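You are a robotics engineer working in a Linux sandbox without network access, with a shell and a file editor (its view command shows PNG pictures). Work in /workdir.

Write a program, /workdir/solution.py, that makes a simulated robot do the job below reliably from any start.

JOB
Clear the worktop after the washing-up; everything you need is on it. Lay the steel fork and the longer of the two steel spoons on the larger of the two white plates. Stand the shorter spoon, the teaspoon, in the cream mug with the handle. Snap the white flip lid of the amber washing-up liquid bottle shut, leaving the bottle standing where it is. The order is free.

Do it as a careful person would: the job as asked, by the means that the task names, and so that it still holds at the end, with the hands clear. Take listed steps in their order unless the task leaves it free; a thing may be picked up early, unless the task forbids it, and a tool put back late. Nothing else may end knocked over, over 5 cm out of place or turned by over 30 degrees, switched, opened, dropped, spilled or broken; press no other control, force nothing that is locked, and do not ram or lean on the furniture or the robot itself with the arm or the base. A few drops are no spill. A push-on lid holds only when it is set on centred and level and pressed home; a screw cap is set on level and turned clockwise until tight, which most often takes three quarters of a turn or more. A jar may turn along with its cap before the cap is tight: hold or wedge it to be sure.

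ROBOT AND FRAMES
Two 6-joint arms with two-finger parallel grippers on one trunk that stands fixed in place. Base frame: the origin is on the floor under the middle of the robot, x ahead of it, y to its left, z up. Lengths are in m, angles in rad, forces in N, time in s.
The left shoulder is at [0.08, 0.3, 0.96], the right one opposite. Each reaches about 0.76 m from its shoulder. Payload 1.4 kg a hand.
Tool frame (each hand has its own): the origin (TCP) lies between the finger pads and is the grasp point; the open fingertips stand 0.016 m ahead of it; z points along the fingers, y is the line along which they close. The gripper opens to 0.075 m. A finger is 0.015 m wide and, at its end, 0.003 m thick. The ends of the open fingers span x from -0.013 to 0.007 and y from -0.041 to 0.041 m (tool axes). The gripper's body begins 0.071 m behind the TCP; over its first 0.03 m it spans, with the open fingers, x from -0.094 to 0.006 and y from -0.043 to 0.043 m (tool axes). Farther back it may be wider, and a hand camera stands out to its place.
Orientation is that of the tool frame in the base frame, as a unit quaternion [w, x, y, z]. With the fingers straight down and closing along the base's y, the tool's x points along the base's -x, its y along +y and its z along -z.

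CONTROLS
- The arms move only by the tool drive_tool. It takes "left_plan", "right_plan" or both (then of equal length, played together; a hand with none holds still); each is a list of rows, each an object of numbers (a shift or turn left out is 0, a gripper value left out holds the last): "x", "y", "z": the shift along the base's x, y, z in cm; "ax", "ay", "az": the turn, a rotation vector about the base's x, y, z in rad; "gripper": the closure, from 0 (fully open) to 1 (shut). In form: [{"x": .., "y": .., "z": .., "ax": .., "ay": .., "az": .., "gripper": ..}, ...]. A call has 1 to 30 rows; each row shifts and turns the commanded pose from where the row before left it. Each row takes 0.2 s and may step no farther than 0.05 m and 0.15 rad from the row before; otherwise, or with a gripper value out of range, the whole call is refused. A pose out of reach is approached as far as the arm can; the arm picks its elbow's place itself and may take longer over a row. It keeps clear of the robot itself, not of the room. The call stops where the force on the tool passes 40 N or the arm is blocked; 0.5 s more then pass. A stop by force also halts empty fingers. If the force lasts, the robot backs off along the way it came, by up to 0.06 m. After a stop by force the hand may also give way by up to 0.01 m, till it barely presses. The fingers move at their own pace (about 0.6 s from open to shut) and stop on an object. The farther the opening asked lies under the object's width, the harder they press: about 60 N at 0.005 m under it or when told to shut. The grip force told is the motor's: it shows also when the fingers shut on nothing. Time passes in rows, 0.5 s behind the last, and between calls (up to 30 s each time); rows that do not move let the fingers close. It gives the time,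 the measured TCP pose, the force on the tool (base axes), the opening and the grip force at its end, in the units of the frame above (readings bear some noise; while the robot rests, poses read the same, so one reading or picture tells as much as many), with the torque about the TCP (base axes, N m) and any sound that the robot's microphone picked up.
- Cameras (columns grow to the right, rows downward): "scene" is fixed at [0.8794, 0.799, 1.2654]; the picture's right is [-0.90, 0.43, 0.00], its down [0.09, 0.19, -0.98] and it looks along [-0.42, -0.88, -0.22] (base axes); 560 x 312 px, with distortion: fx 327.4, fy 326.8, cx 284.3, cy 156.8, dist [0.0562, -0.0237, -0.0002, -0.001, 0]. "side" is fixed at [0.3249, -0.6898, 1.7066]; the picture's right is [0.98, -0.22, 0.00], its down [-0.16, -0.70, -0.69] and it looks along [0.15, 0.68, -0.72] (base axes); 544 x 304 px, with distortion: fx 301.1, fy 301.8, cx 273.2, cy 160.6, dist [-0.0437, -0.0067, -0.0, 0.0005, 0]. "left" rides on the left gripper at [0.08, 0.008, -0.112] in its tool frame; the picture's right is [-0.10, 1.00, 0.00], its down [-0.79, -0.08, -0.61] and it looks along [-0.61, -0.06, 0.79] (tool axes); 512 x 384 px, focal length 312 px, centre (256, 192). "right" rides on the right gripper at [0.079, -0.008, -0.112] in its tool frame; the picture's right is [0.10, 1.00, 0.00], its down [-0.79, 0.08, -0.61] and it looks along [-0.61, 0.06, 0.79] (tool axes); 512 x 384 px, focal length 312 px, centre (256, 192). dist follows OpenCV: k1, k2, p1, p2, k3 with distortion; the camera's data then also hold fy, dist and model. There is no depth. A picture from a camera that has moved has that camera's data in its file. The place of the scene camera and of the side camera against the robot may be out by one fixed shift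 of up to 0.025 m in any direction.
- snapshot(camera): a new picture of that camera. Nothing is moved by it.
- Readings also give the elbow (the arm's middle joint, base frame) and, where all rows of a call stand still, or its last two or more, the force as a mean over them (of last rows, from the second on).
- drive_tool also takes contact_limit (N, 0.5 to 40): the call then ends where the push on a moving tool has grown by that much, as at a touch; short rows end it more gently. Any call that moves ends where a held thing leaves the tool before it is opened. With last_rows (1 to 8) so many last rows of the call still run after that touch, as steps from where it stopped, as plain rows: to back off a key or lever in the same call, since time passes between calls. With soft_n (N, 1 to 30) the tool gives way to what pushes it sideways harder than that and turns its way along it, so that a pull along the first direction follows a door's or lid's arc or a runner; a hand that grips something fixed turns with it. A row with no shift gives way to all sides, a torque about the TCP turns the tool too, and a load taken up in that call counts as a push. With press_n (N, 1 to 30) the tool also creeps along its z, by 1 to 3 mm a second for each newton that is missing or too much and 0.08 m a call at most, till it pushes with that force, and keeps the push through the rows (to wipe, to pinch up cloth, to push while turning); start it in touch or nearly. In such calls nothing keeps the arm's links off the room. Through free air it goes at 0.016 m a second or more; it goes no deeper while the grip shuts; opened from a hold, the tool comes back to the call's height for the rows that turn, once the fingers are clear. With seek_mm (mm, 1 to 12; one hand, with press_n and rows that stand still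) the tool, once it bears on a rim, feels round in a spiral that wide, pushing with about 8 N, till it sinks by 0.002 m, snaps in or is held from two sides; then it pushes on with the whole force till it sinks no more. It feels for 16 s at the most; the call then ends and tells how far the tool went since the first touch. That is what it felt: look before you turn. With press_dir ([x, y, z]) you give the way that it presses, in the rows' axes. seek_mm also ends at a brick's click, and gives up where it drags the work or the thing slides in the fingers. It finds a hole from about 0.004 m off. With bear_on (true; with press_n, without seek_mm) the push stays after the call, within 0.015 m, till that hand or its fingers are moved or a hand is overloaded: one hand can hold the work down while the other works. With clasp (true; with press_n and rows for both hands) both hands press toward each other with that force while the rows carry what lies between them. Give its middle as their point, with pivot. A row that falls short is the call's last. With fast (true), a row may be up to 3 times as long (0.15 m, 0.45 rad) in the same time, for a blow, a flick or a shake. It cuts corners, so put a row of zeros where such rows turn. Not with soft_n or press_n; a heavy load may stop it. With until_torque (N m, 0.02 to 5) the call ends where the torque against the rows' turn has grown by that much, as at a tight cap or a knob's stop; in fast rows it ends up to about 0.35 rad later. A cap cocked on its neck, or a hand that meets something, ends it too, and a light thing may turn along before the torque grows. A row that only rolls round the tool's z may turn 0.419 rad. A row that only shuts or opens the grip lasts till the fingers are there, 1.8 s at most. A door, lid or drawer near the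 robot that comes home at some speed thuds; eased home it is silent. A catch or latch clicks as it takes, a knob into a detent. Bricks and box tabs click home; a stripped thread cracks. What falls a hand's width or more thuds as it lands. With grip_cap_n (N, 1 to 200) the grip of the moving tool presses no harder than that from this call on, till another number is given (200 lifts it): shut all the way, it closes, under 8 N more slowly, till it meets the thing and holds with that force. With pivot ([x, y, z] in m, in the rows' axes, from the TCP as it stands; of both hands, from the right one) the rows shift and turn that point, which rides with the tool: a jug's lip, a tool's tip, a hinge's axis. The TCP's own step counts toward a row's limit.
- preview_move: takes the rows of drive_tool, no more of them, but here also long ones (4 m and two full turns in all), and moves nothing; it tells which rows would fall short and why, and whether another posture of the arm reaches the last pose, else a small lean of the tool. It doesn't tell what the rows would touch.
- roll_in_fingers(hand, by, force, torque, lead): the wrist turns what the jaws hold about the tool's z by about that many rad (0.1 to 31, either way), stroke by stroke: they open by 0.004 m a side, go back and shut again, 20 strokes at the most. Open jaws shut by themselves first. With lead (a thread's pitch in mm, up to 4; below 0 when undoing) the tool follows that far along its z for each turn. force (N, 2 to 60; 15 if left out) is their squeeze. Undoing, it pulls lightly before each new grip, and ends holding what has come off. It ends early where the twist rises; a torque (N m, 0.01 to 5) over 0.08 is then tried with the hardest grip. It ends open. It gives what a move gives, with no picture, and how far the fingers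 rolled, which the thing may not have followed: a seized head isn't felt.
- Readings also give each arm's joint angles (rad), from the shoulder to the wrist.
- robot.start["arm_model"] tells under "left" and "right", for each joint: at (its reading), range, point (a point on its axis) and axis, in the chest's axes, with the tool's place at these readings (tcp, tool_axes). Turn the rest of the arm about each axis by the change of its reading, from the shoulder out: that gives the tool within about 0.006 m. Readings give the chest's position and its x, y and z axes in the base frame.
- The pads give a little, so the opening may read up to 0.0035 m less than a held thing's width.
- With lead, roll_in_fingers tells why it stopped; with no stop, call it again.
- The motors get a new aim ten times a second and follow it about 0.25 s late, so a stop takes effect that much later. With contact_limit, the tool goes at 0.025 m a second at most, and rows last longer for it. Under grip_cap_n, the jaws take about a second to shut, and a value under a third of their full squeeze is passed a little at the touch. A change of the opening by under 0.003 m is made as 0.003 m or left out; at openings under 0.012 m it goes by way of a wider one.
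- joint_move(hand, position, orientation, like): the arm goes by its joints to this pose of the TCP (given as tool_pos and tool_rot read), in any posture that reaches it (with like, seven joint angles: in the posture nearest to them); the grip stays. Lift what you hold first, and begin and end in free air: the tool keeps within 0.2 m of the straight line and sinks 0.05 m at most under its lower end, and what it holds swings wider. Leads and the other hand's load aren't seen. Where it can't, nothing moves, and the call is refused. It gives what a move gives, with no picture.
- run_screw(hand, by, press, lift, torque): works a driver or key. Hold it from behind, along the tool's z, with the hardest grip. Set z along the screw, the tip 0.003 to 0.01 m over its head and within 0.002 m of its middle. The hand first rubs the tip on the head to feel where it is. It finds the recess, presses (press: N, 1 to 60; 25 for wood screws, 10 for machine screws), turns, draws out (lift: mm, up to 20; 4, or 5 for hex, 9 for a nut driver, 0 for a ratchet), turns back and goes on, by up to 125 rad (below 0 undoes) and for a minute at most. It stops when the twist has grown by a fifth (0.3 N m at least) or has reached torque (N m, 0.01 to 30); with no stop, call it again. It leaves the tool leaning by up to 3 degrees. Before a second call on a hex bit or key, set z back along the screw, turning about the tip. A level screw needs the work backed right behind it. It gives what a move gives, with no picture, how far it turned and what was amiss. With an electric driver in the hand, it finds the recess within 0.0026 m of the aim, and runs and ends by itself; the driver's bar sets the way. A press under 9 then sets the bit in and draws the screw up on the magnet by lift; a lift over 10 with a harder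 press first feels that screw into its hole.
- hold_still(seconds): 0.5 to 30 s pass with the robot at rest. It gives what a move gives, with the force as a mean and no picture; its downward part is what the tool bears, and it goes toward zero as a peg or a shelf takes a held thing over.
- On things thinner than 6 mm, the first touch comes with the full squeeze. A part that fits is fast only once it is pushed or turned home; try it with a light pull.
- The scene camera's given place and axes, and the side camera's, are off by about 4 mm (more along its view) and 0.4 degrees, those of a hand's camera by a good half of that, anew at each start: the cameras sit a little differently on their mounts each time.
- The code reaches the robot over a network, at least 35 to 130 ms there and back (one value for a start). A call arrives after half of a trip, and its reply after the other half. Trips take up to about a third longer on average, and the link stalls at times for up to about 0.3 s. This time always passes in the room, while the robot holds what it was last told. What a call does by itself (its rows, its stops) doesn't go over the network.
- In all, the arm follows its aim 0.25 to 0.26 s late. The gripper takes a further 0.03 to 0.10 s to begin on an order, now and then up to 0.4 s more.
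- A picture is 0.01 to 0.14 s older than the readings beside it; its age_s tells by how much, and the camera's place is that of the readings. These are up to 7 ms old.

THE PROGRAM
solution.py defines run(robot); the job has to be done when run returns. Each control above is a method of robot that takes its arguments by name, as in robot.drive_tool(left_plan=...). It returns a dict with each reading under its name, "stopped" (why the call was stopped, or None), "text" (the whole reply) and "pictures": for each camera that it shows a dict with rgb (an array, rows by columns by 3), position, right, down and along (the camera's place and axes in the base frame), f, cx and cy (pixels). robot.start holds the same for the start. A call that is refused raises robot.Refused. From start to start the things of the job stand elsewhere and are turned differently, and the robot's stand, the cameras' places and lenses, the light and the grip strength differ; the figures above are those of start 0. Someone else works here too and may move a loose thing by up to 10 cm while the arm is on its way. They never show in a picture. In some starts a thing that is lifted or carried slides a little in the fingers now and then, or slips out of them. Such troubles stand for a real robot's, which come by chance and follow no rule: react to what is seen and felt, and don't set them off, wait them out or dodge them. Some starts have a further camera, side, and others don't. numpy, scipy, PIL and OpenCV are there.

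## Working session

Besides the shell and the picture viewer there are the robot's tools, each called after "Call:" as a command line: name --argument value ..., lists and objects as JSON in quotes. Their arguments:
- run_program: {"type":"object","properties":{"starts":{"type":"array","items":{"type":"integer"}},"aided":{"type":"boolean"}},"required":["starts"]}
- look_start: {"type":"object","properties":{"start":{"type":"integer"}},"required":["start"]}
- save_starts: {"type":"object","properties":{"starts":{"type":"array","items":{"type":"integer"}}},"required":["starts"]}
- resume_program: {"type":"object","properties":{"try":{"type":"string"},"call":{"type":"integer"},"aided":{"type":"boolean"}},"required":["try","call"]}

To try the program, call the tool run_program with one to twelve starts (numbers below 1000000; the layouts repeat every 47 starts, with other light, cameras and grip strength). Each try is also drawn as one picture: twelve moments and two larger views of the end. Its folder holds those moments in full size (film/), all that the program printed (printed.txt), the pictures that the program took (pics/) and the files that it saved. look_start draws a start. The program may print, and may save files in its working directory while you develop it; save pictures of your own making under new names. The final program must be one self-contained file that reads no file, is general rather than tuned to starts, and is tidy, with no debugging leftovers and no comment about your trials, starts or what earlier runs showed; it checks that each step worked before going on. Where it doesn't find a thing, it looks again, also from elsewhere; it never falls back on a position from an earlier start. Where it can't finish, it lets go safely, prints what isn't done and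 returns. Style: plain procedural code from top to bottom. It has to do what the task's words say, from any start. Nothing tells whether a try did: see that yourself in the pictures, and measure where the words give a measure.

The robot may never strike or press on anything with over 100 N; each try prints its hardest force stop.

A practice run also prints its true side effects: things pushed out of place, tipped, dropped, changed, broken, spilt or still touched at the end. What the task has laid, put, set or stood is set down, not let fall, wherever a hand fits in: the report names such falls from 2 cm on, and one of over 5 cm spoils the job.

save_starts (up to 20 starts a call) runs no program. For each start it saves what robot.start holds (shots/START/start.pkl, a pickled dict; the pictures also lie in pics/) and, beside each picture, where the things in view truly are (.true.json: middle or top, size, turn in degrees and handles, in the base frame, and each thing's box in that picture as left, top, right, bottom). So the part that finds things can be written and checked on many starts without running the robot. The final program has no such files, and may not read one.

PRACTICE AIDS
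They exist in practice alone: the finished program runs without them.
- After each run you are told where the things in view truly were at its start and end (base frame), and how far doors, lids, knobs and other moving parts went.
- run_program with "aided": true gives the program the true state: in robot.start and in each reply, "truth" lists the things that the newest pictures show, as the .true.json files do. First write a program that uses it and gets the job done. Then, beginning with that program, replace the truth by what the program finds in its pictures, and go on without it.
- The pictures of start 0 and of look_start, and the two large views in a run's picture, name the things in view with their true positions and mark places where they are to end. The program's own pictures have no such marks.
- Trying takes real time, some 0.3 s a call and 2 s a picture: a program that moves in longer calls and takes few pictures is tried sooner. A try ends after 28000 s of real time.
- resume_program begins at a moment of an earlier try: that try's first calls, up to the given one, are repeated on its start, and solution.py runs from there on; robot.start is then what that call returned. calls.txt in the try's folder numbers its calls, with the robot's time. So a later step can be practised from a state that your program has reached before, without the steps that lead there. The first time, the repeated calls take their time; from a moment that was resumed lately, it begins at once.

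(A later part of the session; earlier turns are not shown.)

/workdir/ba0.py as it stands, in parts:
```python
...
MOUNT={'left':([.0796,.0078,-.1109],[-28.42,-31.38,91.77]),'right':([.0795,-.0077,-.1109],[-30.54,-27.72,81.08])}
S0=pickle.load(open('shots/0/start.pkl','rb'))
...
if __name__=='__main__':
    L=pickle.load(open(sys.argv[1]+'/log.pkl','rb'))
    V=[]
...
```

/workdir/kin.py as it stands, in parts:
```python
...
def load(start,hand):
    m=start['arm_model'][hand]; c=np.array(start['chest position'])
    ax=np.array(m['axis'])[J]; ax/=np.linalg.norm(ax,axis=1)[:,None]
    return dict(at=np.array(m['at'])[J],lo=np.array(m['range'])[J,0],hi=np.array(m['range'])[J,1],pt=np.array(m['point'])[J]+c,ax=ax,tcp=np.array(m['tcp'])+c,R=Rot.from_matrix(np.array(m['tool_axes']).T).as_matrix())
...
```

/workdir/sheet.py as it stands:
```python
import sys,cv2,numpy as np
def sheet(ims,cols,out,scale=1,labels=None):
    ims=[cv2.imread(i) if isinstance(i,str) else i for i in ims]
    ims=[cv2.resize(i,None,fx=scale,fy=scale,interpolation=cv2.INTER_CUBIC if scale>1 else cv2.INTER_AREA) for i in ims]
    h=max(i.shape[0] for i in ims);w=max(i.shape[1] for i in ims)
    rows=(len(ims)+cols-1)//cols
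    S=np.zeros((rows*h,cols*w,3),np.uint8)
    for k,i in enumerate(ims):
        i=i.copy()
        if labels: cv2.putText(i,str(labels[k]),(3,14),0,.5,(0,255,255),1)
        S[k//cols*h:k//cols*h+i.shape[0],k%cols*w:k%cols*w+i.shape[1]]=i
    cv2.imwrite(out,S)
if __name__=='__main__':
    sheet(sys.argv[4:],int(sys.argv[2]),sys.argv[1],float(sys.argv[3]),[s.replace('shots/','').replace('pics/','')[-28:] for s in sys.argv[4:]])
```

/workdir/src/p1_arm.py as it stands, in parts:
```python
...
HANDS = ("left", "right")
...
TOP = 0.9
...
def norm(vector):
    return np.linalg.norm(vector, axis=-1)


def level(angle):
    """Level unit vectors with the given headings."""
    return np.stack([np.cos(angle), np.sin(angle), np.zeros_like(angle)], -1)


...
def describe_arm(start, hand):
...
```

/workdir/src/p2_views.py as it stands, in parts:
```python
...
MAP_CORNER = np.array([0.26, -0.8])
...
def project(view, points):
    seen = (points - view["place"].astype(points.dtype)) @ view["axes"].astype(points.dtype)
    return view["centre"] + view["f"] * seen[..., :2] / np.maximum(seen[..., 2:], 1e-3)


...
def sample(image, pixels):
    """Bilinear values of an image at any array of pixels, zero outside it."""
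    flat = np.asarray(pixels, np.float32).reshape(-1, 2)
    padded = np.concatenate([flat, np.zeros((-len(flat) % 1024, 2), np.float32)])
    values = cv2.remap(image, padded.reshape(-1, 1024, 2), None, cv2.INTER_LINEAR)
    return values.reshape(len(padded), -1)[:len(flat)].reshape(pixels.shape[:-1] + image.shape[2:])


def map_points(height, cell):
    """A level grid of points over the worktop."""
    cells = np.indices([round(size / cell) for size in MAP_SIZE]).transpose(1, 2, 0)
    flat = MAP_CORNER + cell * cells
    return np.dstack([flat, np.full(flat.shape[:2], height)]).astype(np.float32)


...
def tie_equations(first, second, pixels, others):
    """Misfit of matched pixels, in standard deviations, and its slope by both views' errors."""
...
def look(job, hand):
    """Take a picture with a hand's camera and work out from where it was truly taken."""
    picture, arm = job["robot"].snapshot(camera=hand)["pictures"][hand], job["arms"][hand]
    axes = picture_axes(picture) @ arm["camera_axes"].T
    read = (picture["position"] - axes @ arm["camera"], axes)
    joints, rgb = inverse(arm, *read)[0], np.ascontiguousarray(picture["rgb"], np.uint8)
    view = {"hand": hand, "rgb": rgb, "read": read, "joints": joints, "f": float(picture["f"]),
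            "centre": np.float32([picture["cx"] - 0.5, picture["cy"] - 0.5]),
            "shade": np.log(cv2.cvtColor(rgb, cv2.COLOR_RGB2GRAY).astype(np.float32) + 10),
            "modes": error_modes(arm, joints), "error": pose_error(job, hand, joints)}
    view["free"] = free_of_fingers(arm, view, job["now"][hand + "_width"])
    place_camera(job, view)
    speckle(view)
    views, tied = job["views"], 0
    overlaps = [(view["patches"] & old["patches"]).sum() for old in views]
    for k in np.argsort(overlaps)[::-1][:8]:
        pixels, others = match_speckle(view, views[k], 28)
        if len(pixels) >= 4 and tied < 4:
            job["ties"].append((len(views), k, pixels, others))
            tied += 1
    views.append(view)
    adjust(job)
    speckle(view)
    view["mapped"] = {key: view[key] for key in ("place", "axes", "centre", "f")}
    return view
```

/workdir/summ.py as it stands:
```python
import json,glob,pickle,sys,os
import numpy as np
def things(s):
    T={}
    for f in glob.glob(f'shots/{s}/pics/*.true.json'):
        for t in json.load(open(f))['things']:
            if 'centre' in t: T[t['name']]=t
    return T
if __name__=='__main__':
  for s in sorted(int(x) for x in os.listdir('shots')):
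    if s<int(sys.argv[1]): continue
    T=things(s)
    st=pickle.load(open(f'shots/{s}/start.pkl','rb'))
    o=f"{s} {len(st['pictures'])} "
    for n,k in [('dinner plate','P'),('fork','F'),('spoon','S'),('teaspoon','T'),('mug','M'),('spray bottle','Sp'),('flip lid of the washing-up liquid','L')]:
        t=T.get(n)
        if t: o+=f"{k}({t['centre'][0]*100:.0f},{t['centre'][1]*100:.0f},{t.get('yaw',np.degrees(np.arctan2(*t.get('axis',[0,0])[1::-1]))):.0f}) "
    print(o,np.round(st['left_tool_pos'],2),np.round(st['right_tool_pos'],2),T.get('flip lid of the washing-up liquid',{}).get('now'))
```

Call:
run_program --starts '[0,2,3,6,10,16,19,23,25,27,31,35]' --aided true

```text
start 0: the program ran to its end; ended at 36 s after 36 calls; force stops 0; side effects: none; picture: runs/006_start0/film.png
truly, at the start (base frame, m): fork middle [0.525, 0.301, 0.911], turned -90.0 degrees; dinner plate middle [0.5, 0.067, 0.912], turned -90.0 degrees; spoon middle [0.49, 0.33, 0.909], turned -90.0 degrees; teaspoon middle [0.449, -0.167, 0.907], turned -21.0 degrees; mug top [0.502, -0.396, 0.907], turned -96.0 degrees; flip lid of the washing-up liquid middle [0.694, 0.012, 1.113], turned to 70.0 degrees (shut 0.0, open 150.0); mug middle [0.5, -0.414, 0.947], turned -96.0 degrees; spray bottle middle [0.5, 0.503, 1.035], turned -90.0 degrees; top drawer unit drawer middle [0.675, 0.29, 0.777], slid to 0.0 (shut 0.0, open 0.665); middle cupboard drawer middle [0.675, -0.27, 0.777], slid to 0.0 (shut 0.0, open 0.665); spray bottle trigger middle [0.5, 0.539, 1.125], turned to -0.0 degrees (shut 0.0, open 20.0); side plate middle [0.71, 0.455, 0.91], turned -90.0 degrees; sponge middle [0.71, 0.14, 0.916]; second drawer unit drawer middle [0.675, 0.29,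 0.633], slid to 0.0 (shut 0.0, open 0.665)
truly, at the end (base frame, m): fork middle [0.525, 0.301, 0.911], turned -90.0 degrees; dinner plate middle [0.5, 0.067, 0.912], turned -90.0 degrees; spoon middle [0.49, 0.33, 0.909], turned -90.0 degrees; teaspoon middle [0.449, -0.167, 0.907], turned -21.0 degrees; mug top [0.502, -0.396, 0.907], turned -96.0 degrees; flip lid of the washing-up liquid middle [0.694, 0.012, 1.113], turned to 70.0 degrees (shut 0.0, open 150.0); spray bottle middle [0.5, 0.503, 1.035], turned -90.0 degrees; mug middle [0.5, -0.414, 0.947], turned -96.0 degrees; spray bottle trigger middle [0.5, 0.539, 1.125], turned to -0.0 degrees (shut 0.0, open 20.0)
truly, parts that move: flip lid of the washing-up liquid turns from 0 (shut) to 150 (open) degrees: 70 at the start, 70 to 70 on the way, 70 at the end; top drawer unit drawer slides from 0 (shut) to 665 (open) mm: 0 at the start, 0 to 0 on the way, 0 at the end; middle cupboard drawer slides from 0 (shut) to 665 (open) mm: 0 at the start, 0 to 0 on the way, 0 at the end; spray bottle trigger turns from 0 (shut) to 20 (open) degrees: -0 at the start, -0 to -0 on the way, -0 at the end; second drawer unit drawer slides from 0 (shut) to 665 (open) mm: 0 at the start, 0 to 0 on the way, 0 at the end
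41 35.7

start 2: the program ran to its end; ended at 36 s after 36 calls; force stops 0; side effects: none; picture: runs/006_start2/film.png
truly, at the start (base frame, m): fork middle [0.441, 0.251, 0.911], turned -86.0 degrees; dinner plate middle [0.439, 0.001, 0.912], turned -180.0 degrees; spoon middle [0.337, 0.297, 0.909], turned -91.0 degrees; teaspoon middle [0.401, -0.2, 0.907], turned 178.0 degrees; mug top [0.488, -0.472, 0.907], turned -101.0 degrees; flip lid of the washing-up liquid middle [0.679, -0.024, 1.113], turned to 70.0 degrees (shut 0.0, open 150.0); spray bottle middle [0.45, 0.453, 1.035], turned -90.0 degrees; mug middle [0.485, -0.49, 0.947], turned -101.0 degrees; side plate middle [0.66, 0.405, 0.91], turned -90.0 degrees; top drawer unit drawer middle [0.625, 0.24, 0.777], slid to 0.0 (shut 0.0, open 0.665); sponge middle [0.66, 0.09, 0.916]
truly, at the end (base frame, m): fork middle [0.441, 0.251, 0.911], turned -86.0 degrees; dinner plate middle [0.439, 0.001, 0.912], turned -180.0 degrees; spoon middle [0.337, 0.297, 0.909], turned -91.0 degrees; teaspoon middle [0.401, -0.2, 0.907], turned 178.0 degrees; mug top [0.488, -0.472, 0.907], turned -101.0 degrees; flip lid of the washing-up liquid middle [0.679, -0.024, 1.113], turned to 70.0 degrees (shut 0.0, open 150.0); spray bottle middle [0.45, 0.453, 1.035], turned -90.0 degrees; spray bottle trigger middle [0.45, 0.489, 1.125], turned to -0.0 degrees (shut 0.0, open 20.0); mug middle [0.485, -0.49, 0.947], turned -101.0 degrees
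truly, parts that move: flip lid of the washing-up liquid turns from 0 (shut) to 150 (open) degrees: 70 at the start, 70 to 70 on the way, 70 at the end; top drawer unit drawer slides from 0 (shut) to 665 (open) mm: 0 at the start, 0 to 0 on the way, 0 at the end; spray bottle trigger turns from 0 (shut) to 20 (open) degrees: -0 at the start, -0 to -0 on the way, -0 at the end
34 36.0

start 3: the program ran to its end; ended at 37 s after 36 calls; force stops 0; side effects: none; picture: runs/006_start3/film.png
truly, at the start (base frame, m): fork middle [0.562, 0.116, 0.911], turned -86.0 degrees; dinner plate middle [0.5, -0.133, 0.912], turned -90.0 degrees; spoon middle [0.42, 0.124, 0.909], turned 94.0 degrees; teaspoon middle [0.452, -0.324, 0.907], turned 163.0 degrees; mug top [0.483, -0.443, 0.907], turned -56.0 degrees; flip lid of the washing-up liquid middle [0.714, -0.183, 1.113], turned to 70.0 degrees (shut 0.0, open 150.0); spray bottle middle [0.5, 0.303, 1.035], turned -90.0 degrees; mug middle [0.493, -0.458, 0.947], turned -56.0 degrees; spray bottle trigger middle [0.5, 0.339, 1.125], turned to -0.0 degrees (shut 0.0, open 20.0); side plate middle [0.71, 0.255, 0.91], turned -90.0 degrees; middle cupboard drawer middle [0.675, -0.47, 0.777], slid to 0.0 (shut 0.0, open 0.665); top drawer unit drawer middle [0.675, 0.09, 0.777], slid to 0.0 (shut 0.0, open 0.665); washing-up liquid middle [0.716, -0.197, 0.997], turned 9.0 degrees
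truly, at the end (base frame, m): fork middle [0.562, 0.116, 0.911], turned -86.0 degrees; dinner plate middle [0.5, -0.133, 0.912], turned -90.0 degrees; spoon middle [0.42, 0.124, 0.909], turned 94.0 degrees; teaspoon middle [0.452, -0.324, 0.907], turned 163.0 degrees; mug top [0.483, -0.443, 0.907], turned -56.0 degrees; flip lid of the washing-up liquid middle [0.714, -0.183, 1.113], turned to 70.0 degrees (shut 0.0, open 150.0); mug middle [0.493, -0.458, 0.947], turned -56.0 degrees; spray bottle trigger middle [0.5, 0.339, 1.125], turned to -0.0 degrees (shut 0.0, open 20.0); spray bottle middle [0.5, 0.303, 1.035], turned -90.0 degrees
truly, parts that move: flip lid of the washing-up liquid turns from 0 (shut) to 150 (open) degrees: 70 at the start, 70 to 70 on the way, 70 at the end; spray bottle trigger turns from 0 (shut) to 20 (open) degrees: -0 at the start, -0 to -0 on the way, -0 at the end; middle cupboard drawer slides from 0 (shut) to 665 (open) mm: 0 at the start, 0 to 0 on the way, 0 at the end; top drawer unit drawer slides from 0 (shut) to 665 (open) mm: 0 at the start, 0 to 0 on the way, 0 at the end
36 37.1

start 6: the program ran to its end; ended at 38 s after 36 calls; force stops 0; side effects: none; picture: runs/006_start6/film.png
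truly, at the start (base frame, m): fork middle [0.627, 0.2, 0.911], turned 7.0 degrees; dinner plate middle [0.452, -0.074, 0.912], turned -90.0 degrees; spoon middle [0.446, 0.21, 0.909], turned -100.0 degrees; teaspoon middle [0.41, -0.341, 0.907], turned -38.0 degrees; flip lid of the washing-up liquid middle [0.756, -0.065, 1.113], turned to 70.0 degrees (shut 0.0, open 150.0); spray bottle middle [0.5, 0.403, 1.035], turned -90.0 degrees; mug middle [0.552, -0.347, 0.947], turned -67.0 degrees; spray bottle trigger middle [0.5, 0.439, 1.125], turned to -0.0 degrees (shut 0.0, open 20.0); middle cupboard drawer middle [0.675, -0.37, 0.777], slid to 0.0 (shut 0.0, open 0.665); top drawer unit drawer middle [0.675, 0.19, 0.777], slid to 0.0 (shut 0.0, open 0.665); side plate middle [0.71, 0.355, 0.91], turned -90.0 degrees
truly, at the end (base frame, m): fork middle [0.627, 0.2, 0.911], turned 7.0 degrees; dinner plate middle [0.452, -0.074, 0.912], turned -90.0 degrees; spoon middle [0.446, 0.21, 0.909], turned -100.0 degrees; teaspoon middle [0.41, -0.341, 0.907], turned -38.0 degrees; mug top [0.545, -0.331, 0.907], turned -67.0 degrees; flip lid of the washing-up liquid middle [0.756, -0.065, 1.113], turned to 70.0 degrees (shut 0.0, open 150.0); spray bottle middle [0.5, 0.403, 1.035], turned -90.0 degrees; spray bottle trigger middle [0.5, 0.439, 1.125], turned to -0.0 degrees (shut 0.0, open 20.0); mug middle [0.552, -0.347, 0.947], turned -67.0 degrees
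truly, parts that move: flip lid of the washing-up liquid turns from 0 (shut) to 150 (open) degrees: 70 at the start, 70 to 70 on the way, 70 at the end; spray bottle trigger turns from 0 (shut) to 20 (open) degrees: -0 at the start, -0 to -0 on the way, -0 at the end; middle cupboard drawer slides from 0 (shut) to 665 (open) mm: 0 at the start, 0 to 0 on the way, 0 at the end; top drawer unit drawer slides from 0 (shut) to 665 (open) mm: 0 at the start, 0 to 0 on the way, 0 at the end
33 37.9

start 10: the program ran to its end; ended at 37 s after 36 calls; force stops 0; side effects: none; picture: runs/006_start10/film.png
truly, at the start (base frame, m): fork middle [0.525, 0.351, 0.911], turned -90.0 degrees; dinner plate middle [0.476, 0.101, 0.912], turned 180.0 degrees; spoon middle [0.404, 0.47, 0.909], turned 100.0 degrees; teaspoon middle [0.544, -0.121, 0.907], turned 58.0 degrees; mug top [0.43, -0.29, 0.907], turned 147.0 degrees; flip lid of the washing-up liquid middle [0.725, 0.043, 1.113], turned to 70.0 degrees (shut 0.0, open 150.0); mug middle [0.415, -0.28, 0.947], turned 147.0 degrees; spray bottle middle [0.5, 0.553, 1.035], turned -90.0 degrees; spray bottle trigger middle [0.5, 0.589, 1.125], turned to -0.0 degrees (shut 0.0, open 20.0); side plate middle [0.71, 0.505, 0.91], turned -90.0 degrees; middle cupboard drawer middle [0.675, -0.22, 0.777], slid to 0.0 (shut 0.0, open 0.665)
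truly, at the end (base frame, m): fork middle [0.525, 0.351, 0.911], turned -90.0 degrees; dinner plate middle [0.476, 0.101, 0.912], turned 180.0 degrees; spoon middle [0.404, 0.47, 0.909], turned 100.0 degrees; teaspoon middle [0.544, -0.121, 0.907], turned 58.0 degrees; mug top [0.43, -0.29, 0.907], turned 147.0 degrees; flip lid of the washing-up liquid middle [0.725, 0.043, 1.113], turned to 70.0 degrees (shut 0.0, open 150.0); mug middle [0.415, -0.28, 0.947], turned 147.0 degrees; spray bottle middle [0.5, 0.553, 1.035], turned -90.0 degrees; spray bottle trigger middle [0.5, 0.589, 1.125], turned to -0.0 degrees (shut 0.0, open 20.0)
truly, parts that move: flip lid of the washing-up liquid turns from 0 (shut) to 150 (open) degrees: 70 at the start, 70 to 70 on the way, 70 at the end; spray bottle trigger turns from 0 (shut) to 20 (open) degrees: -0 at the start, -0 to -0 on the way, -0 at the end; middle cupboard drawer slides from 0 (shut) to 665 (open) mm: 0 at the start, 0 to 0 on the way, 0 at the end
39 36.7

start 16: the program ran to its end; ended at 38 s after 36 calls; force stops 0; side effects: none; picture: runs/006_start16/film.png
truly, at the start (base frame, m): fork middle [0.635, 0.297, 0.911], turned -163.0 degrees; dinner plate middle [0.5, 0.067, 0.912], turned -90.0 degrees; spoon middle [0.443, 0.334, 0.909], turned 84.0 degrees; teaspoon middle [0.513, -0.15, 0.907], turned -113.0 degrees; flip lid of the washing-up liquid middle [0.706, 0.001, 1.113], turned to 70.0 degrees (shut 0.0, open 150.0); mug middle [0.506, -0.372, 0.947], turned -166.0 degrees; spray bottle middle [0.5, 0.503, 1.035], turned -90.0 degrees; top drawer unit drawer middle [0.675, 0.29, 0.777], slid to 0.0 (shut 0.0, open 0.665); middle cupboard drawer middle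 [0.675, -0.27, 0.777], slid to 0.0 (shut 0.0, open 0.665); side plate middle [0.71, 0.455, 0.91], turned -90.0 degrees; sponge middle [0.71, 0.14, 0.916]; second drawer unit drawer middle [0.675, 0.29, 0.633], slid to 0.0 (shut 0.0, open 0.665)
truly, at the end (base frame, m): fork middle [0.635, 0.297, 0.911], turned -163.0 degrees; dinner plate middle [0.5, 0.067, 0.912], turned -90.0 degrees; spoon middle [0.443, 0.334, 0.909], turned 84.0 degrees; teaspoon middle [0.513, -0.15, 0.907], turned -113.0 degrees; mug top [0.523, -0.368, 0.907], turned -166.0 degrees; flip lid of the washing-up liquid middle [0.706, 0.001, 1.113], turned to 70.0 degrees (shut 0.0, open 150.0); spray bottle middle [0.5, 0.503, 1.035], turned -90.0 degrees; spray bottle trigger middle [0.5, 0.539, 1.125], turned to -0.0 degrees (shut 0.0, open 20.0); mug middle [0.506, -0.372, 0.947], turned -166.0 degrees
truly, parts that move: flip lid of the washing-up liquid turns from 0 (shut) to 150 (open) degrees: 70 at the start, 70 to 70 on the way, 70 at the end; top drawer unit drawer slides from 0 (shut) to 665 (open) mm: 0 at the start, 0 to 0 on the way, 0 at the end; middle cupboard drawer slides from 0 (shut) to 665 (open) mm: 0 at the start, 0 to 0 on the way, 0 at the end; second drawer unit drawer slides from 0 (shut) to 665 (open) mm: 0 at the start, 0 to 0 on the way, 0 at the end; spray bottle trigger turns from 0 (shut) to 20 (open) degrees: -0 at the start, -0 to -0 on the way, -0 at the end
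40 38.0

start 19: the program ran to its end; ended at 35 s after 36 calls; force stops 0; side effects: none; picture: runs/006_start19/film.png
truly, at the start (base frame, m): fork middle [0.42, 0.163, 0.911], turned 80.0 degrees; dinner plate middle [0.5, -0.133, 0.912], turned -90.0 degrees; spoon middle [0.49, 0.13, 0.909], turned -90.0 degrees; teaspoon middle [0.408, -0.489, 0.907], turned -96.0 degrees; mug top [0.509, -0.578, 0.907], turned 110.0 degrees; flip lid of the washing-up liquid middle [0.759, -0.204, 1.113], turned to 70.0 degrees (shut 0.0, open 150.0); spray bottle middle [0.5, 0.303, 1.035], turned -90.0 degrees; spray bottle trigger middle [0.5, 0.339, 1.125], turned to -0.0 degrees (shut 0.0, open 20.0); mug middle [0.503, -0.561, 0.947], turned 110.0 degrees; side plate middle [0.71, 0.255, 0.91], turned -90.0 degrees; middle cupboard drawer middle [0.675, -0.47, 0.777], slid to 0.0 (shut 0.0, open 0.665); top drawer unit drawer middle [0.675, 0.09, 0.777], slid to 0.0 (shut 0.0, open 0.665)
truly, at the end (base frame, m): fork middle [0.42, 0.163, 0.911], turned 80.0 degrees; dinner plate middle [0.5, -0.133, 0.912], turned -90.0 degrees; spoon middle [0.49, 0.13, 0.909], turned -90.0 degrees; teaspoon middle [0.408, -0.489, 0.907], turned -96.0 degrees; mug top [0.509, -0.578, 0.907], turned 110.0 degrees; flip lid of the washing-up liquid middle [0.759, -0.204, 1.113], turned to 70.0 degrees (shut 0.0, open 150.0); spray bottle trigger middle [0.5, 0.339, 1.125], turned to -0.0 degrees (shut 0.0, open 20.0); spray bottle middle [0.5, 0.303, 1.035], turned -90.0 degrees; mug middle [0.503, -0.561, 0.947], turned 110.0 degrees
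truly, parts that move: flip lid of the washing-up liquid turns from 0 (shut) to 150 (open) degrees: 70 at the start, 70 to 70 on the way, 70 at the end; spray bottle trigger turns from 0 (shut) to 20 (open) degrees: -0 at the start, -0 to -0 on the way, -0 at the end; middle cupboard drawer slides from 0 (shut) to 665 (open) mm: 0 at the start, 0 to 0 on the way, 0 at the end; top drawer unit drawer slides from 0 (shut) to 665 (open) mm: 0 at the start, 0 to 0 on the way, 0 at the end
36 34.9

start 23: the program ran to its end; ended at 35 s after 36 calls; force stops 0; side effects: none; picture: runs/006_start23/film.png
truly, at the start (base frame, m): fork middle [0.662, 0.439, 0.911], turned -5.0 degrees; dinner plate middle [0.529, 0.181, 0.912], turned 171.0 degrees; spoon middle [0.444, 0.495, 0.909], turned -108.0 degrees; teaspoon middle [0.614, -0.054, 0.908], turned -178.0 degrees; mug top [0.55, -0.22, 0.907], turned 115.0 degrees; flip lid of the washing-up liquid middle [0.757, 0.144, 1.113], turned to 70.0 degrees (shut 0.0, open 150.0); mug middle [0.542, -0.204, 0.947], turned 115.0 degrees; spray bottle middle [0.55, 0.653, 1.035], turned -90.0 degrees
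truly, at the end (base frame, m): fork middle [0.662, 0.439, 0.911], turned -5.0 degrees; dinner plate middle [0.529, 0.181, 0.912], turned 171.0 degrees; spoon middle [0.444, 0.495, 0.909], turned -108.0 degrees; teaspoon middle [0.614, -0.054, 0.908], turned -178.0 degrees; mug top [0.55, -0.22, 0.907], turned 115.0 degrees; flip lid of the washing-up liquid middle [0.757, 0.144, 1.113], turned to 70.0 degrees (shut 0.0, open 150.0); mug middle [0.542, -0.204, 0.947], turned 115.0 degrees; spray bottle middle [0.55, 0.653, 1.035], turned -90.0 degrees; spray bottle trigger middle [0.55, 0.689, 1.125], turned to -0.0 degrees (shut 0.0, open 20.0)
truly, parts that move: flip lid of the washing-up liquid turns from 0 (shut) to 150 (open) degrees: 70 at the start, 70 to 70 on the way, 70 at the end; spray bottle trigger turns from 0 (shut) to 20 (open) degrees: -0 at the start, -0 to -0 on the way, -0 at the end
32 34.7

start 25: the program ran to its end; ended at 35 s after 36 calls; force stops 0; side effects: none; picture: runs/006_start25/film.png
truly, at the start (base frame, m): fork middle [0.464, 0.473, 0.911], turned 70.0 degrees; dinner plate middle [0.45, 0.217, 0.912], turned -90.0 degrees; spoon middle [0.346, 0.542, 0.909], turned -115.0 degrees; teaspoon middle [0.451, -0.027, 0.907], turned 113.0 degrees; mug top [0.53, -0.214, 0.907], turned 165.0 degrees; flip lid of the washing-up liquid middle [0.702, 0.142, 1.113], turned to 70.0 degrees (shut 0.0, open 150.0); spray bottle middle [0.45, 0.653, 1.035], turned -90.0 degrees; mug middle [0.513, -0.209, 0.947], turned 165.0 degrees
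truly, at the end (base frame, m): fork middle [0.464, 0.473, 0.911], turned 70.0 degrees; dinner plate middle [0.45, 0.217, 0.912], turned -90.0 degrees; spoon middle [0.346, 0.542, 0.909], turned -115.0 degrees; teaspoon middle [0.451, -0.027, 0.907], turned 113.0 degrees; mug top [0.53, -0.214, 0.907], turned 165.0 degrees; flip lid of the washing-up liquid middle [0.702, 0.142, 1.113], turned to 70.0 degrees (shut 0.0, open 150.0); spray bottle middle [0.45, 0.653, 1.035], turned -90.0 degrees; mug middle [0.513, -0.209, 0.947], turned 165.0 degrees
truly, parts that move: flip lid of the washing-up liquid turns from 0 (shut) to 150 (open) degrees: 70 at the start, 70 to 70 on the way, 70 at the end; spray bottle trigger turns from 0 (shut) to 20 (open) degrees: -0 at the start, -0 to -0 on the way, -0 at the end
37 34.6

start 27: the program ran to its end; ended at 38 s after 36 calls; force stops 0; side effects: none; picture: runs/006_start27/film.png
truly, at the start (base frame, m): fork middle [0.463, 0.285, 0.911], turned -8.0 degrees; dinner plate middle [0.5, 0.067, 0.912], turned -90.0 degrees; spoon middle [0.573, 0.425, 0.909], turned -90.0 degrees; teaspoon middle [0.412, -0.275, 0.907], turned 59.0 degrees; mug top [0.53, -0.296, 0.907], turned -49.0 degrees; flip lid of the washing-up liquid middle [0.745, 0.009, 1.113], turned to 70.0 degrees (shut 0.0, open 150.0); mug middle [0.542, -0.309, 0.947], turned -49.0 degrees; spray bottle middle [0.5, 0.503, 1.035], turned -90.0 degrees; middle cupboard drawer middle [0.675, -0.27, 0.777], slid to 0.0 (shut 0.0, open 0.665); top drawer unit drawer middle [0.675, 0.29, 0.777], slid to 0.0 (shut 0.0, open 0.665); spray bottle trigger middle [0.5, 0.539, 1.125], turned to -0.0 degrees (shut 0.0, open 20.0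); side plate middle [0.71, 0.455, 0.91], turned -90.0 degrees; sponge middle [0.71, 0.14, 0.916]
truly, at the end (base frame, m): fork middle [0.463, 0.285, 0.911], turned -8.0 degrees; dinner plate middle [0.5, 0.067, 0.912], turned -90.0 degrees; spoon middle [0.573, 0.425, 0.909], turned -90.0 degrees; teaspoon middle [0.412, -0.275, 0.907], turned 59.0 degrees; mug top [0.53, -0.296, 0.907], turned -49.0 degrees; flip lid of the washing-up liquid middle [0.745, 0.009, 1.113], turned to 70.0 degrees (shut 0.0, open 150.0); spray bottle middle [0.5, 0.503, 1.035], turned -90.0 degrees; spray bottle trigger middle [0.5, 0.539, 1.125], turned to -0.0 degrees (shut 0.0, open 20.0); mug middle [0.542, -0.309, 0.947], turned -49.0 degrees
truly, parts that move: flip lid of the washing-up liquid turns from 0 (shut) to 150 (open) degrees: 70 at the start, 70 to 70 on the way, 70 at the end; middle cupboard drawer slides from 0 (shut) to 665 (open) mm: 0 at the start, 0 to 0 on the way, 0 at the end; top drawer unit drawer slides from 0 (shut) to 665 (open) mm: 0 at the start, 0 to 0 on the way, 0 at the end; spray bottle trigger turns from 0 (shut) to 20 (open) degrees: -0 at the start, -0 to -0 on the way, -0 at the end
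38 38.4

start 31: the program ran to its end; ended at 34 s after 36 calls; force stops 0; side effects: none; picture: runs/006_start31/film.png
truly, at the start (base frame, m): fork middle [0.541, 0.216, 0.911], turned 180.0 degrees; dinner plate middle [0.45, 0.017, 0.912], turned -90.0 degrees; spoon middle [0.334, 0.328, 0.909], turned -96.0 degrees; teaspoon middle [0.437, -0.185, 0.907], turned -158.0 degrees; mug top [0.448, -0.415, 0.907], turned 113.0 degrees; flip lid of the washing-up liquid middle [0.674, -0.043, 1.113], turned to 70.0 degrees (shut 0.0, open 150.0); spray bottle middle [0.45, 0.453, 1.035], turned -90.0 degrees; mug middle [0.441, -0.398, 0.947], turned 113.0 degrees; side plate middle [0.66, 0.405, 0.91], turned -90.0 degrees; top drawer unit drawer middle [0.625, 0.24, 0.777], slid to 0.0 (shut 0.0, open 0.665); sponge middle [0.66, 0.09, 0.916]
truly, at the end (base frame, m): fork middle [0.541, 0.216, 0.911], turned 180.0 degrees; dinner plate middle [0.45, 0.017, 0.912], turned -90.0 degrees; spoon middle [0.334, 0.328, 0.909], turned -96.0 degrees; teaspoon middle [0.437, -0.185, 0.907], turned -158.0 degrees; mug top [0.448, -0.415, 0.907], turned 113.0 degrees; flip lid of the washing-up liquid middle [0.674, -0.043, 1.113], turned to 70.0 degrees (shut 0.0, open 150.0); spray bottle middle [0.45, 0.453, 1.035], turned -90.0 degrees; mug middle [0.441, -0.398, 0.947], turned 113.0 degrees; spray bottle trigger middle [0.45, 0.489, 1.125], turned to -0.0 degrees (shut 0.0, open 20.0)
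truly, parts that move: flip lid of the washing-up liquid turns from 0 (shut) to 150 (open) degrees: 70 at the start, 70 to 70 on the way, 70 at the end; top drawer unit drawer slides from 0 (shut) to 665 (open) mm: 0 at the start, 0 to 0 on the way, 0 at the end; spray bottle trigger turns from 0 (shut) to 20 (open) degrees: -0 at the start, -0 to -0 on the way, -0 at the end
34 34.1

start 35: the program ran to its end; ended at 36 s after 36 calls; force stops 0; side effects: none; picture: runs/006_start35/film.png
truly, at the start (base frame, m): fork middle [0.347, 0.477, 0.911], turned 93.0 degrees; dinner plate middle [0.45, 0.217, 0.912], turned -90.0 degrees; spoon middle [0.44, 0.48, 0.909], turned -90.0 degrees; teaspoon middle [0.362, -0.049, 0.907], turned -67.0 degrees; mug top [0.48, -0.069, 0.907], turned 22.0 degrees; flip lid of the washing-up liquid middle [0.701, 0.103, 1.113], turned to 70.0 degrees (shut 0.0, open 150.0); sponge middle [0.66, 0.29, 0.916]; spray bottle middle [0.45, 0.653, 1.035], turned -90.0 degrees; mug middle [0.497, -0.062, 0.947], turned 22.0 degrees; washing-up liquid middle [0.69, 0.112, 0.997], turned -129.0 degrees; washing-up liquid cap middle [0.69, 0.112, 1.091], turned -129.0 degrees; top drawer unit drawer middle [0.625, 0.44, 0.777], slid to 0.0 (shut 0.0, open 0.665)
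truly, at the end (base frame, m): fork middle [0.347, 0.477, 0.911], turned 93.0 degrees; dinner plate middle [0.45, 0.217, 0.912], turned -90.0 degrees; spoon middle [0.44, 0.48, 0.909], turned -90.0 degrees; teaspoon middle [0.362, -0.049, 0.907], turned -67.0 degrees; mug top [0.48, -0.069, 0.907], turned 22.0 degrees; flip lid of the washing-up liquid middle [0.701, 0.103, 1.113], turned to 70.0 degrees (shut 0.0, open 150.0); spray bottle middle [0.45, 0.653, 1.035], turned -90.0 degrees; mug middle [0.497, -0.062, 0.947], turned 22.0 degrees
truly, parts that move: flip lid of the washing-up liquid turns from 0 (shut) to 150 (open) degrees: 70 at the start, 70 to 70 on the way, 70 at the end; top drawer unit drawer slides from 0 (shut) to 665 (open) mm: 0 at the start, 0 to 0 on the way, 0 at the end; spray bottle trigger turns from 0 (shut) to 20 (open) degrees: -0 at the start, -0 to -0 on the way, -0 at the end
35 36.0
```

```bash
cd /workdir
cat > off.py <<'E'
import pickle,glob,os,sys,cv2,time,numpy as np
from sheet import sheet
from summ import things
np.set_printoptions(suppress=True,linewidth=200,precision=3)
for _f in sorted(glob.glob('/workdir/src/p*.py')): exec(compile(open(_f).read(),_f,'exec'))
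def runs(n): return sorted(glob.glob(f'runs/{n:03d}_start*'),key=lambda s:int(s.split('start')[1].split('_')[0]))
def truth(run): return things(int(run.split('start')[1].split('_')[0])%47)
def log(run): return pickle.load(open(run+'/log.pkl','rb'))
class Fake:
    def snapshot(s,camera): return s.o
def replay(run,upto=None,cache=True):
    f=f'{run}/job{upto}.pkl'
    if cache and os.path.exists(f): return pickle.load(open(f,'rb'))
    L=log(run);r=Fake();r.start=L[0][2]
    job={"robot": r, "now": r.start, "views": [], "ties": [], "things":{}, "arms": {h: describe_arm(r.start, h) for h in HANDS}}
    for i,(n,k,o) in enumerate(L):
        if n=='snapshot':
            if k['camera'] in HANDS:
                r.o=o;look(job,k['camera'])['call']=i
                if upto and len(job['views'])>=upto: break
        elif 'left_tool_pos' in o: job['now']={a:b for a,b in o.items() if a!='pictures'}
    job['robot']=None
    for v in job['views']: del v['speckle']
    if cache: pickle.dump(job,open(f,'wb'))
    return job
E
cat > t1.py <<'E'
from off import *
ims=[]
for run in runs(6):
    job=replay(run);T=truth(run)
    print(run,[sum(len(t[2]) for t in job['ties'] if k in t[:2]) for k in range(14)],sum(len(t[2]) for t in job['ties'] if t[0]>=7>t[1]))
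    P=map_points(TOP+.008,.002);A=0;W=0
    for v in job['views']:
        u=project(v,P);w=(sample(v['free'],u)==255)/((P-v['place'])**2).sum(-1)**3
        A=A+sample(v['rgb'],u)*w[...,None];W=W+w
    im=np.ascontiguousarray((A/(W[...,None]+1e-9)).astype(np.uint8)[...,::-1])
    for n in('fork','spoon','teaspoon'):
        t=T[n];d=level(np.radians(t['yaw']))[:2]*t['size'][0]/2
        for s in(-1,1): cv2.circle(im,tuple(((t['centre'][:2]+s*d-MAP_CORNER)/.002).round().astype(int)[::-1]),1,(0,0,255),-1)
    ims.append(im[:270,70:770])
sheet(ims,2,'v/a.png',1,runs(6))
E
python3 t1.py
```

```text
runs/006_start0 [172, 188, 198, 93, 82, 73, 144, 245, 372, 365, 257, 228, 239, 224] 48
runs/006_start2 [99, 171, 185, 97, 89, 127, 124, 81, 267, 198, 109, 80, 143, 156] 0
runs/006_start3 [38, 272, 188, 224, 293, 279, 125, 151, 119, 147, 52, 75, 75, 128] 95
runs/006_start6 [37, 226, 195, 132, 134, 141, 97, 205, 238, 187, 57, 73, 121, 195] 0
runs/006_start10 [122, 168, 170, 49, 80, 78, 148, 76, 288, 223, 174, 170, 202, 136] 51
runs/006_start16 [129, 229, 226, 120, 139, 153, 170, 220, 377, 350, 235, 213, 263, 236] 36
runs/006_start19 [23, 178, 229, 163, 208, 215, 70, 187, 183, 245, 49, 77, 131, 188] 104
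runs/006_start23 [24, 121, 107, 0, 96, 106, 97, 193, 373, 393, 207, 227, 267, 259] 81
runs/006_start25 [74, 95, 114, 108, 120, 77, 74, 94, 368, 368, 255, 206, 190, 175] 152
runs/006_start27 [57, 194, 140, 90, 78, 67, 118, 151, 343, 271, 196, 166, 186, 187] 58
runs/006_start31 [48, 228, 234, 138, 149, 201, 183, 119, 228, 194, 106, 105, 87, 112] 17
runs/006_start35 [34, 84, 97, 106, 75, 59, 51, 261, 444, 447, 285, 227, 311, 311] 108
```

View /workdir/v/a.png

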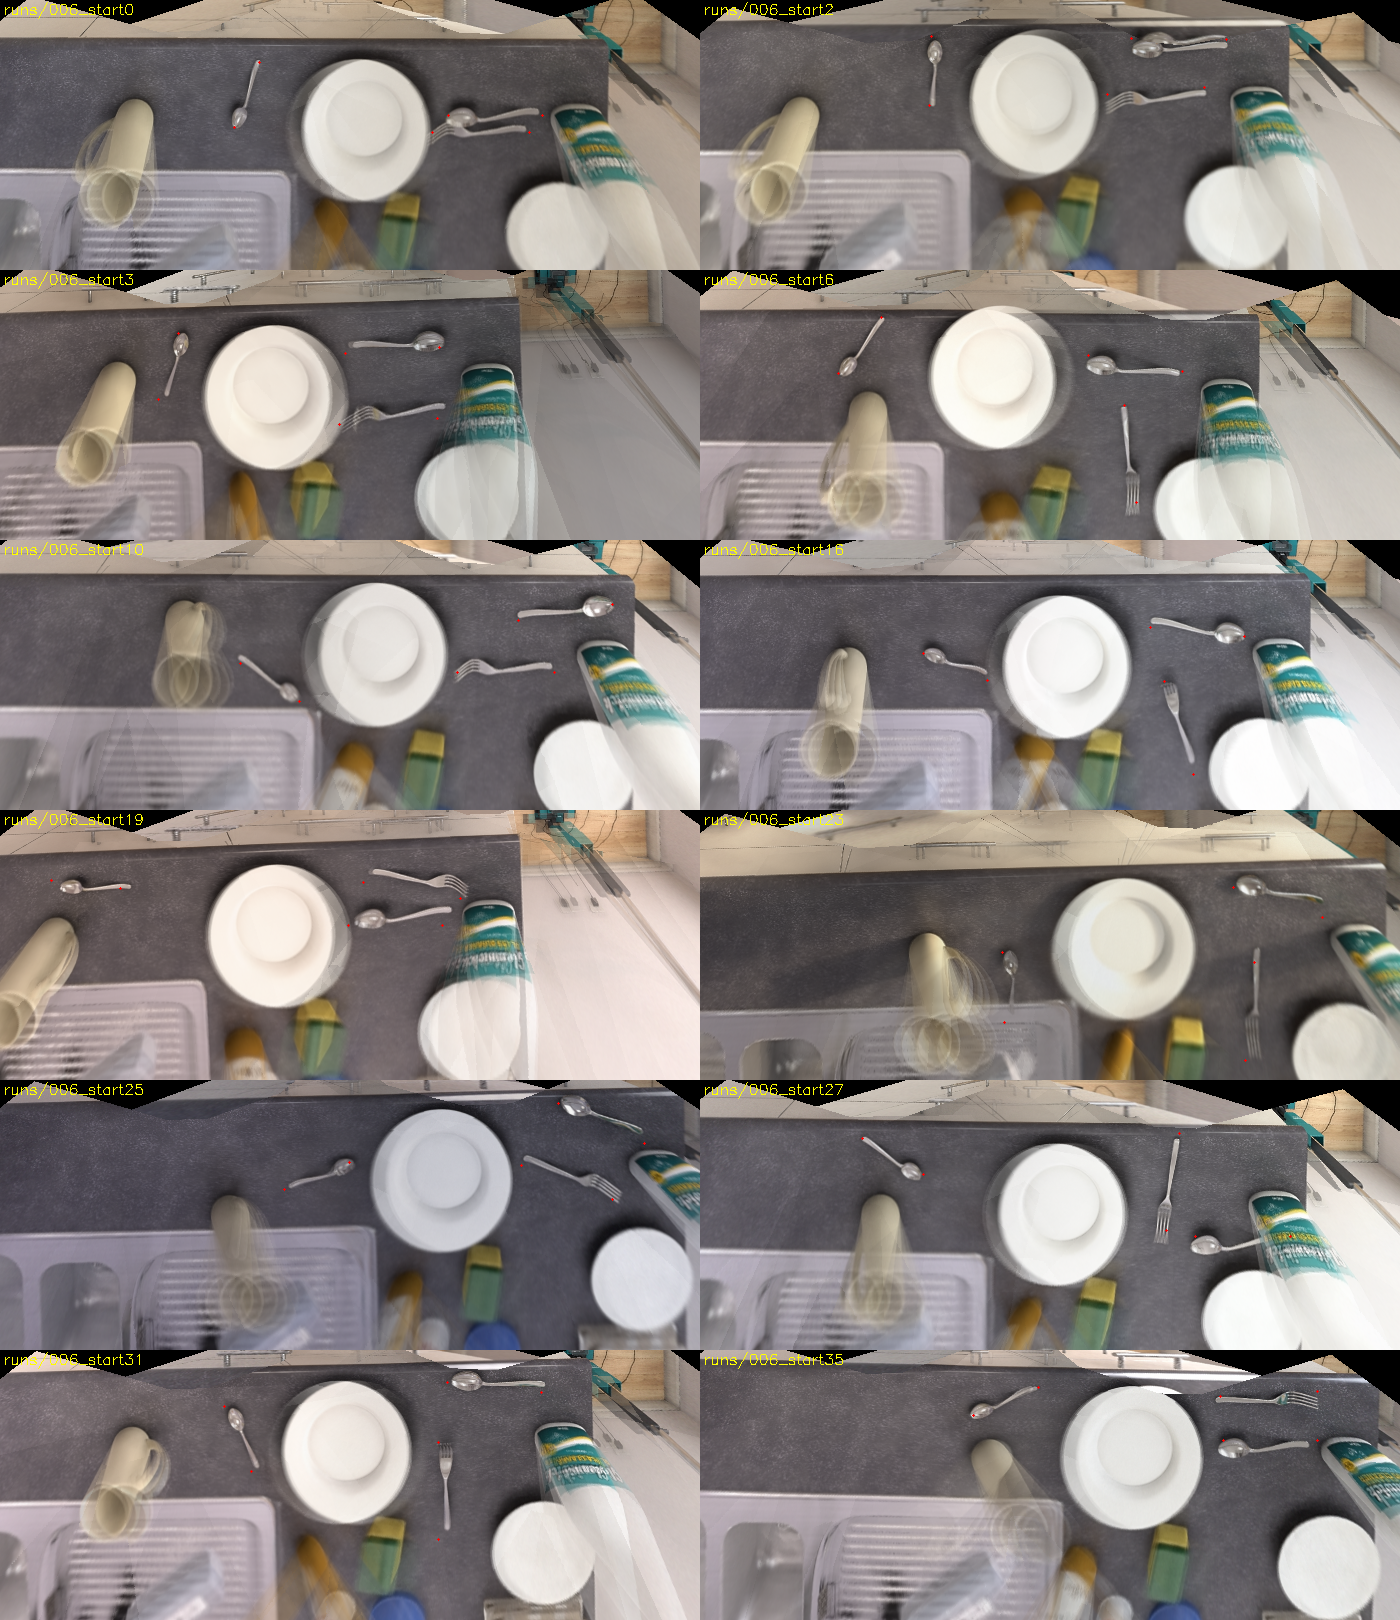

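```bash
cd /workdir; cat > t2.py <<'E'
from off import *
for s in(19,2):
    job=replay(f'runs/006_start{s}');V=job['views']
    for k,v in enumerate(V): print(k,(v['error'][:3]*1000).round(1),np.degrees(v['error'][3:]).round(1),[(b,len(p),round(float(np.median(norm(tie_equations(V[a],V[b],p,o)[0]))),1)) for a,b,p,o in job['ties'] if a==k])
    for h in HANDS: print(job['arms'][h]['faults'].round(1))
E
python3 t2.py | sed 's/np.int64//g'
```

```text
0 [-30.8  -0.7 -10. ] [-1.9  5.9  2.8] []
1 [-30.3   9.9  -9.9] [0.  6.1 2.8] [((0), 23, 0.2)]
2 [-26.   18.7  -9.7] [1.9 5.8 2.8] [((1), 39, 0.2)]
3 [-18.3  27.7  -9.7] [4.1 4.8 2.8] [((2), 37, 0.3), ((1), 27, 0.3)]
4 [-19.   24.  -15.8] [3.9 5.3 2.4] [((3), 49, 0.2), ((2), 44, 0.3), ((1), 29, 0.2)]
5 [-25.4  15.5 -16.4] [1.4 6.1 2.5] [((4), 49, 0.2), ((2), 50, 0.2), ((3), 40, 0.2), ((1), 34, 0.2)]
6 [-29.8   3.7 -15.7] [-1.3  6.1  2.4] [((1), 26, 0.4), ((2), 20, 0.3), ((5), 14, 0.2), ((3), 10, 0.2)]
7 [ 4.7 13.  -3.6] [ 2.7 -1.  -0.8] []
8 [-0.2 14.4 -3.5] [ 2.5 -0.  -0.7] [((7), 56, 0.3)]
9 [-5.2 13.5 -3.6] [ 2.1  0.6 -0.7] [((8), 53, 0.1), ((7), 53, 0.5), ((4), 8, 0.2), ((2), 10, 0.3)]
10 [-10.5  11.1  -4. ] [ 1.3  1.3 -0.7] [((9), 14, 0.1), ((4), 12, 0.4), ((2), 12, 0.4), ((5), 11, 0.2)]
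11 [-10.7  13.8  -2.9] [ 1.7  1.5 -0. ] [((9), 17, 0.2), ((5), 17, 0.2), ((4), 17, 0.3), ((2), 17, 0.3)]
12 [-4.2 15.  -3.5] [2.7 0.7 0. ] [((9), 38, 0.2), ((7), 29, 0.3), ((8), 21, 0.2), ((11), 9, 0.3)]
13 [ 3.5 15.5 -4.5] [ 3.3 -0.8  0. ] [((8), 53, 0.2), ((7), 49, 0.3), ((9), 52, 0.1), ((12), 34, 0.2)]
[-1.2 -0.5  1.3  2.7  0.4  0.4  0.   0.2 -1.  -0.7 -0.  -0.   0.6  0.6 -0.6 -0.3 -1.  -0.1  0.2  0.7 -0.5]
[ 1.9 -0.1  0.5  0.1 -0.6  1.6  0.  -0.1 -0.2 -0.2 -0.1 -0.  -0.1 -0.1  0.2  0.1 -1.   0.2 -0.2 -0.7 -0.3]
0 [10.9 10.5  5. ] [ 3.2 -2.6 -2.5] []
1 [14.   6.8  4.9] [ 2.2 -3.6 -2.5] [((0), 34, 0.3)]
2 [15.4  2.2  4.8] [ 1.  -4.2 -2.5] [((1), 46, 0.2), ((0), 24, 0.6)]
3 [14.8 -3.5  5.1] [-0.4 -4.2 -2.5] [((1), 19, 0.2), ((2), 23, 0.1), ((0), 10, 0.6)]
4 [13.5 -1.8  6.9] [ 0.3 -4.5 -2.1] [((3), 23, 0.2), ((1), 14, 0.2), ((2), 16, 0.1), ((0), 11, 0.7)]
5 [13.8  2.8  8.1] [ 1.8 -4.1 -2.1] [((2), 32, 0.2), ((1), 23, 0.2), ((4), 25, 0.2), ((3), 22, 0.2)]
6 [12.   7.8  8.2] [ 3.1 -2.9 -2.2] [((2), 44, 0.2), ((1), 35, 0.2), ((0), 20, 0.6), ((5), 25, 0.2)]
7 [13.5  2.   1.9] [ 1.1 -3.2  2. ] []
8 [12.3  5.9  2. ] [ 1.9 -2.7  1.9] [((7), 71, 0.2)]
9 [9.9 9.9 2.3] [ 2.4 -1.8  1.9] [((8), 61, 0.1), ((7), 10, 0.6)]
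10 [ 5.9 12.5  2.3] [ 2.7 -0.8  1.8] [((9), 25, 0.1), ((8), 26, 0.2)]
11 [ 5.5 11.3  5.5] [ 2.2 -1.4  2.3] [((10), 20, 0.1), ((8), 20, 0.3), ((9), 18, 0.2)]
12 [9.3 9.5 4.6] [ 1.9 -2.1  2.5] [((8), 35, 0.2), ((9), 32, 0.1), ((11), 22, 0.2), ((10), 21, 0.2)]
13 [13.4  5.5  3. ] [ 1.2 -2.7  2.5] [((8), 54, 0.2), ((9), 52, 0.2), ((12), 33, 0.2), ((10), 17, 0.3)]
[ 0.2 -0.2 -0.4 -1.5  0.6 -1.3  0.   0.1  0.2  0.  -0.   0.  -0.2  0.3  0.1  0.1 -0.4  0.2  0.   0.  -0. ]
[ 0.1  0.1 -0.1 -1.  -1.4 -0.4  0.  -0.1  0.1 -0.1 -0.  -0.  -0.7  0.   0.2 -0.1 -0.8 -0.1 -0.   0.  -0.1]
```

```bash
cd /workdir; cat > ba3.py <<'E'
from ba1 import *
np.set_printoptions(precision=2)
M={h:load(S0,h) for h in('left','right')}
def model(v,x):
    m=M[v['h']];p,R,P,A=fk(m,v['q'],True)
    com=[(P[1]+P[2])/2,(P[2]+P[3])/2,p-R@[.044,0,.14]];ms=[1.2,1.,1.5]
    tq=np.zeros(6)
    for j in range(1,5):
        for k in range(min(j-1,2),3): tq[j]+=A[j]@np.cross(com[k]-P[j],[0,0,-9.8*ms[k]])
    p1,R1=fk(m,v['q']+x[:6]+tq*np.r_[0,x[12:16],0])
    R1=Rot.from_rotvec(x[16:20]@A[[0,3,4,5]]).as_matrix()@R1
    return p1+R1@(MOUNT[v['h']][0]+x[6:9]),R1@Rot.from_rotvec(x[9:12]).as_matrix()@Rot.from_rotvec(MOUNT[v['h']][1],degrees=True).as_matrix()
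for run in sys.argv[1:]:
  V,P=pickle.load(open(run+'/m2.pkl','rb'))
  for jo in(.002,.008):
    pr=np.r_[[jo]*6,[.002]*3,[.004]*3,[.003]*4,[.05]*4];n=20
    def res(x):
        r=[];g=x[2*n:];Rz=Rot.from_rotvec([0,0,g[2]]).as_matrix();o=np.array([.5,0,.9])
        for v in V:
            C,R=model(v,x[:n] if v['h']=='left' else x[n:2*n])
            r+=list((o+(1+g[3])*Rz@(v['C']-o)+[g[0],g[1],0]-C)/.001)+list(Rot.from_matrix(Rz@v['R']@R.T).as_rotvec()/.00175)
        return np.r_[r,x[:n]/pr,x[n:2*n]/pr]
    s=least_squares(res,np.zeros(2*n+4),x_scale=.01,loss='soft_l1');x=s.x
    r=s.fun[:len(V)*6].reshape(-1,6)
    print(run,'rms mm, .1deg',r.std(0),'max',np.abs(r).max(0),'gauge',x[2*n:]*1000)
    for k in(0,n): print('   ',np.degrees(x[k:k+6]),x[k+6:k+9]*1000,np.degrees(x[k+9:k+12]),x[k+12:k+16]*1000,np.degrees(x[k+16:k+20]))
E
python3 ba3.py runs/005_start5 runs/005_start8
```

```text
runs/005_start5 rms mm, .1deg [0.69 1.13 0.65 2.32 1.52 1.46] max [2.52 3.66 1.65 6.42 6.82 5.7 ] gauge [-1.44 -6.33 -7.58 -4.45]
    [ 0.79 -0.09 -0.03 -0.06 -0.03  0.01] [-5.47 -1.1  -0.99] [ 0.05  0.02 -0.01] [ 0.65 -2.13  1.01 -0.03] [ 0.45 -1.13  0.52  2.97]
    [-1.13 -0.33  0.01  0.08  0.11  0.  ] [ 2.9   0.86 -0.82] [ 0.08 -0.18 -0.01] [ 0.42  3.44  3.13 -0.1 ] [0.96 1.55 1.92 0.97]
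runs/005_start5 rms mm, .1deg [0.62 0.68 0.42 2.32 1.51 1.46] max [2.6  2.27 1.36 6.41 7.02 5.71] gauge [ -2.26 -12.34 -19.03  -3.98]
    [ 1.4  -0.37 -0.26 -1.15 -0.07  0.13] [-5.18 -0.95 -0.82] [ 0.06  0.02 -0.01] [ 0.67  0.08  1.27 -0.  ] [ 0.42 -0.2   0.53  2.77]
    [-1.42 -0.55  0.14  1.31  0.82  0.09] [ 2.39  1.06 -0.03] [ 0.08 -0.18 -0.01] [ 0.63  2.38  4.02 -0.06] [0.6  0.61 1.22 0.9 ]
runs/005_start8 rms mm, .1deg [0.57 1.06 0.68 1.42 1.   1.39] max [2.15 3.53 1.82 3.64 5.63 3.26] gauge [ 0.32  5.29  4.34 11.77]
    [-0.78 -0.61  0.01  0.11  0.1  -0.  ] [ 5.41  1.37 -3.24] [-0.12 -0.1  -0.02] [0.71 2.65 4.56 0.08] [ 0.65  1.84  1.39 -1.89]
    [ 0.51 -0.09 -0.02 -0.   -0.03  0.  ] [-1.15 -0.33 -3.39] [ 0.27 -0.    0.02] [ 0.64 -1.67  0.58 -0.06] [ 0.37 -0.33  0.31  0.95]
runs/005_start8 rms mm, .1deg [0.47 0.68 0.45 1.41 0.99 1.39] max [1.84 1.45 1.58 3.72 5.61 3.28] gauge [-1.4  10.64 14.4  12.32]
    [-1.   -0.76  0.07  1.72  0.69 -0.06] [ 4.73  0.98 -1.83] [-0.12 -0.1  -0.01] [0.94 0.95 5.94 0.13] [ 0.3   0.71  0.78 -1.81]
    [ 1.11 -0.26 -0.23 -0.21 -0.13  0.04] [-1.09 -0.41 -1.87] [0.27 0.   0.02] [ 0.72 -1.41  0.89 -0.04] [0.31 0.14 0.4  0.87]
```

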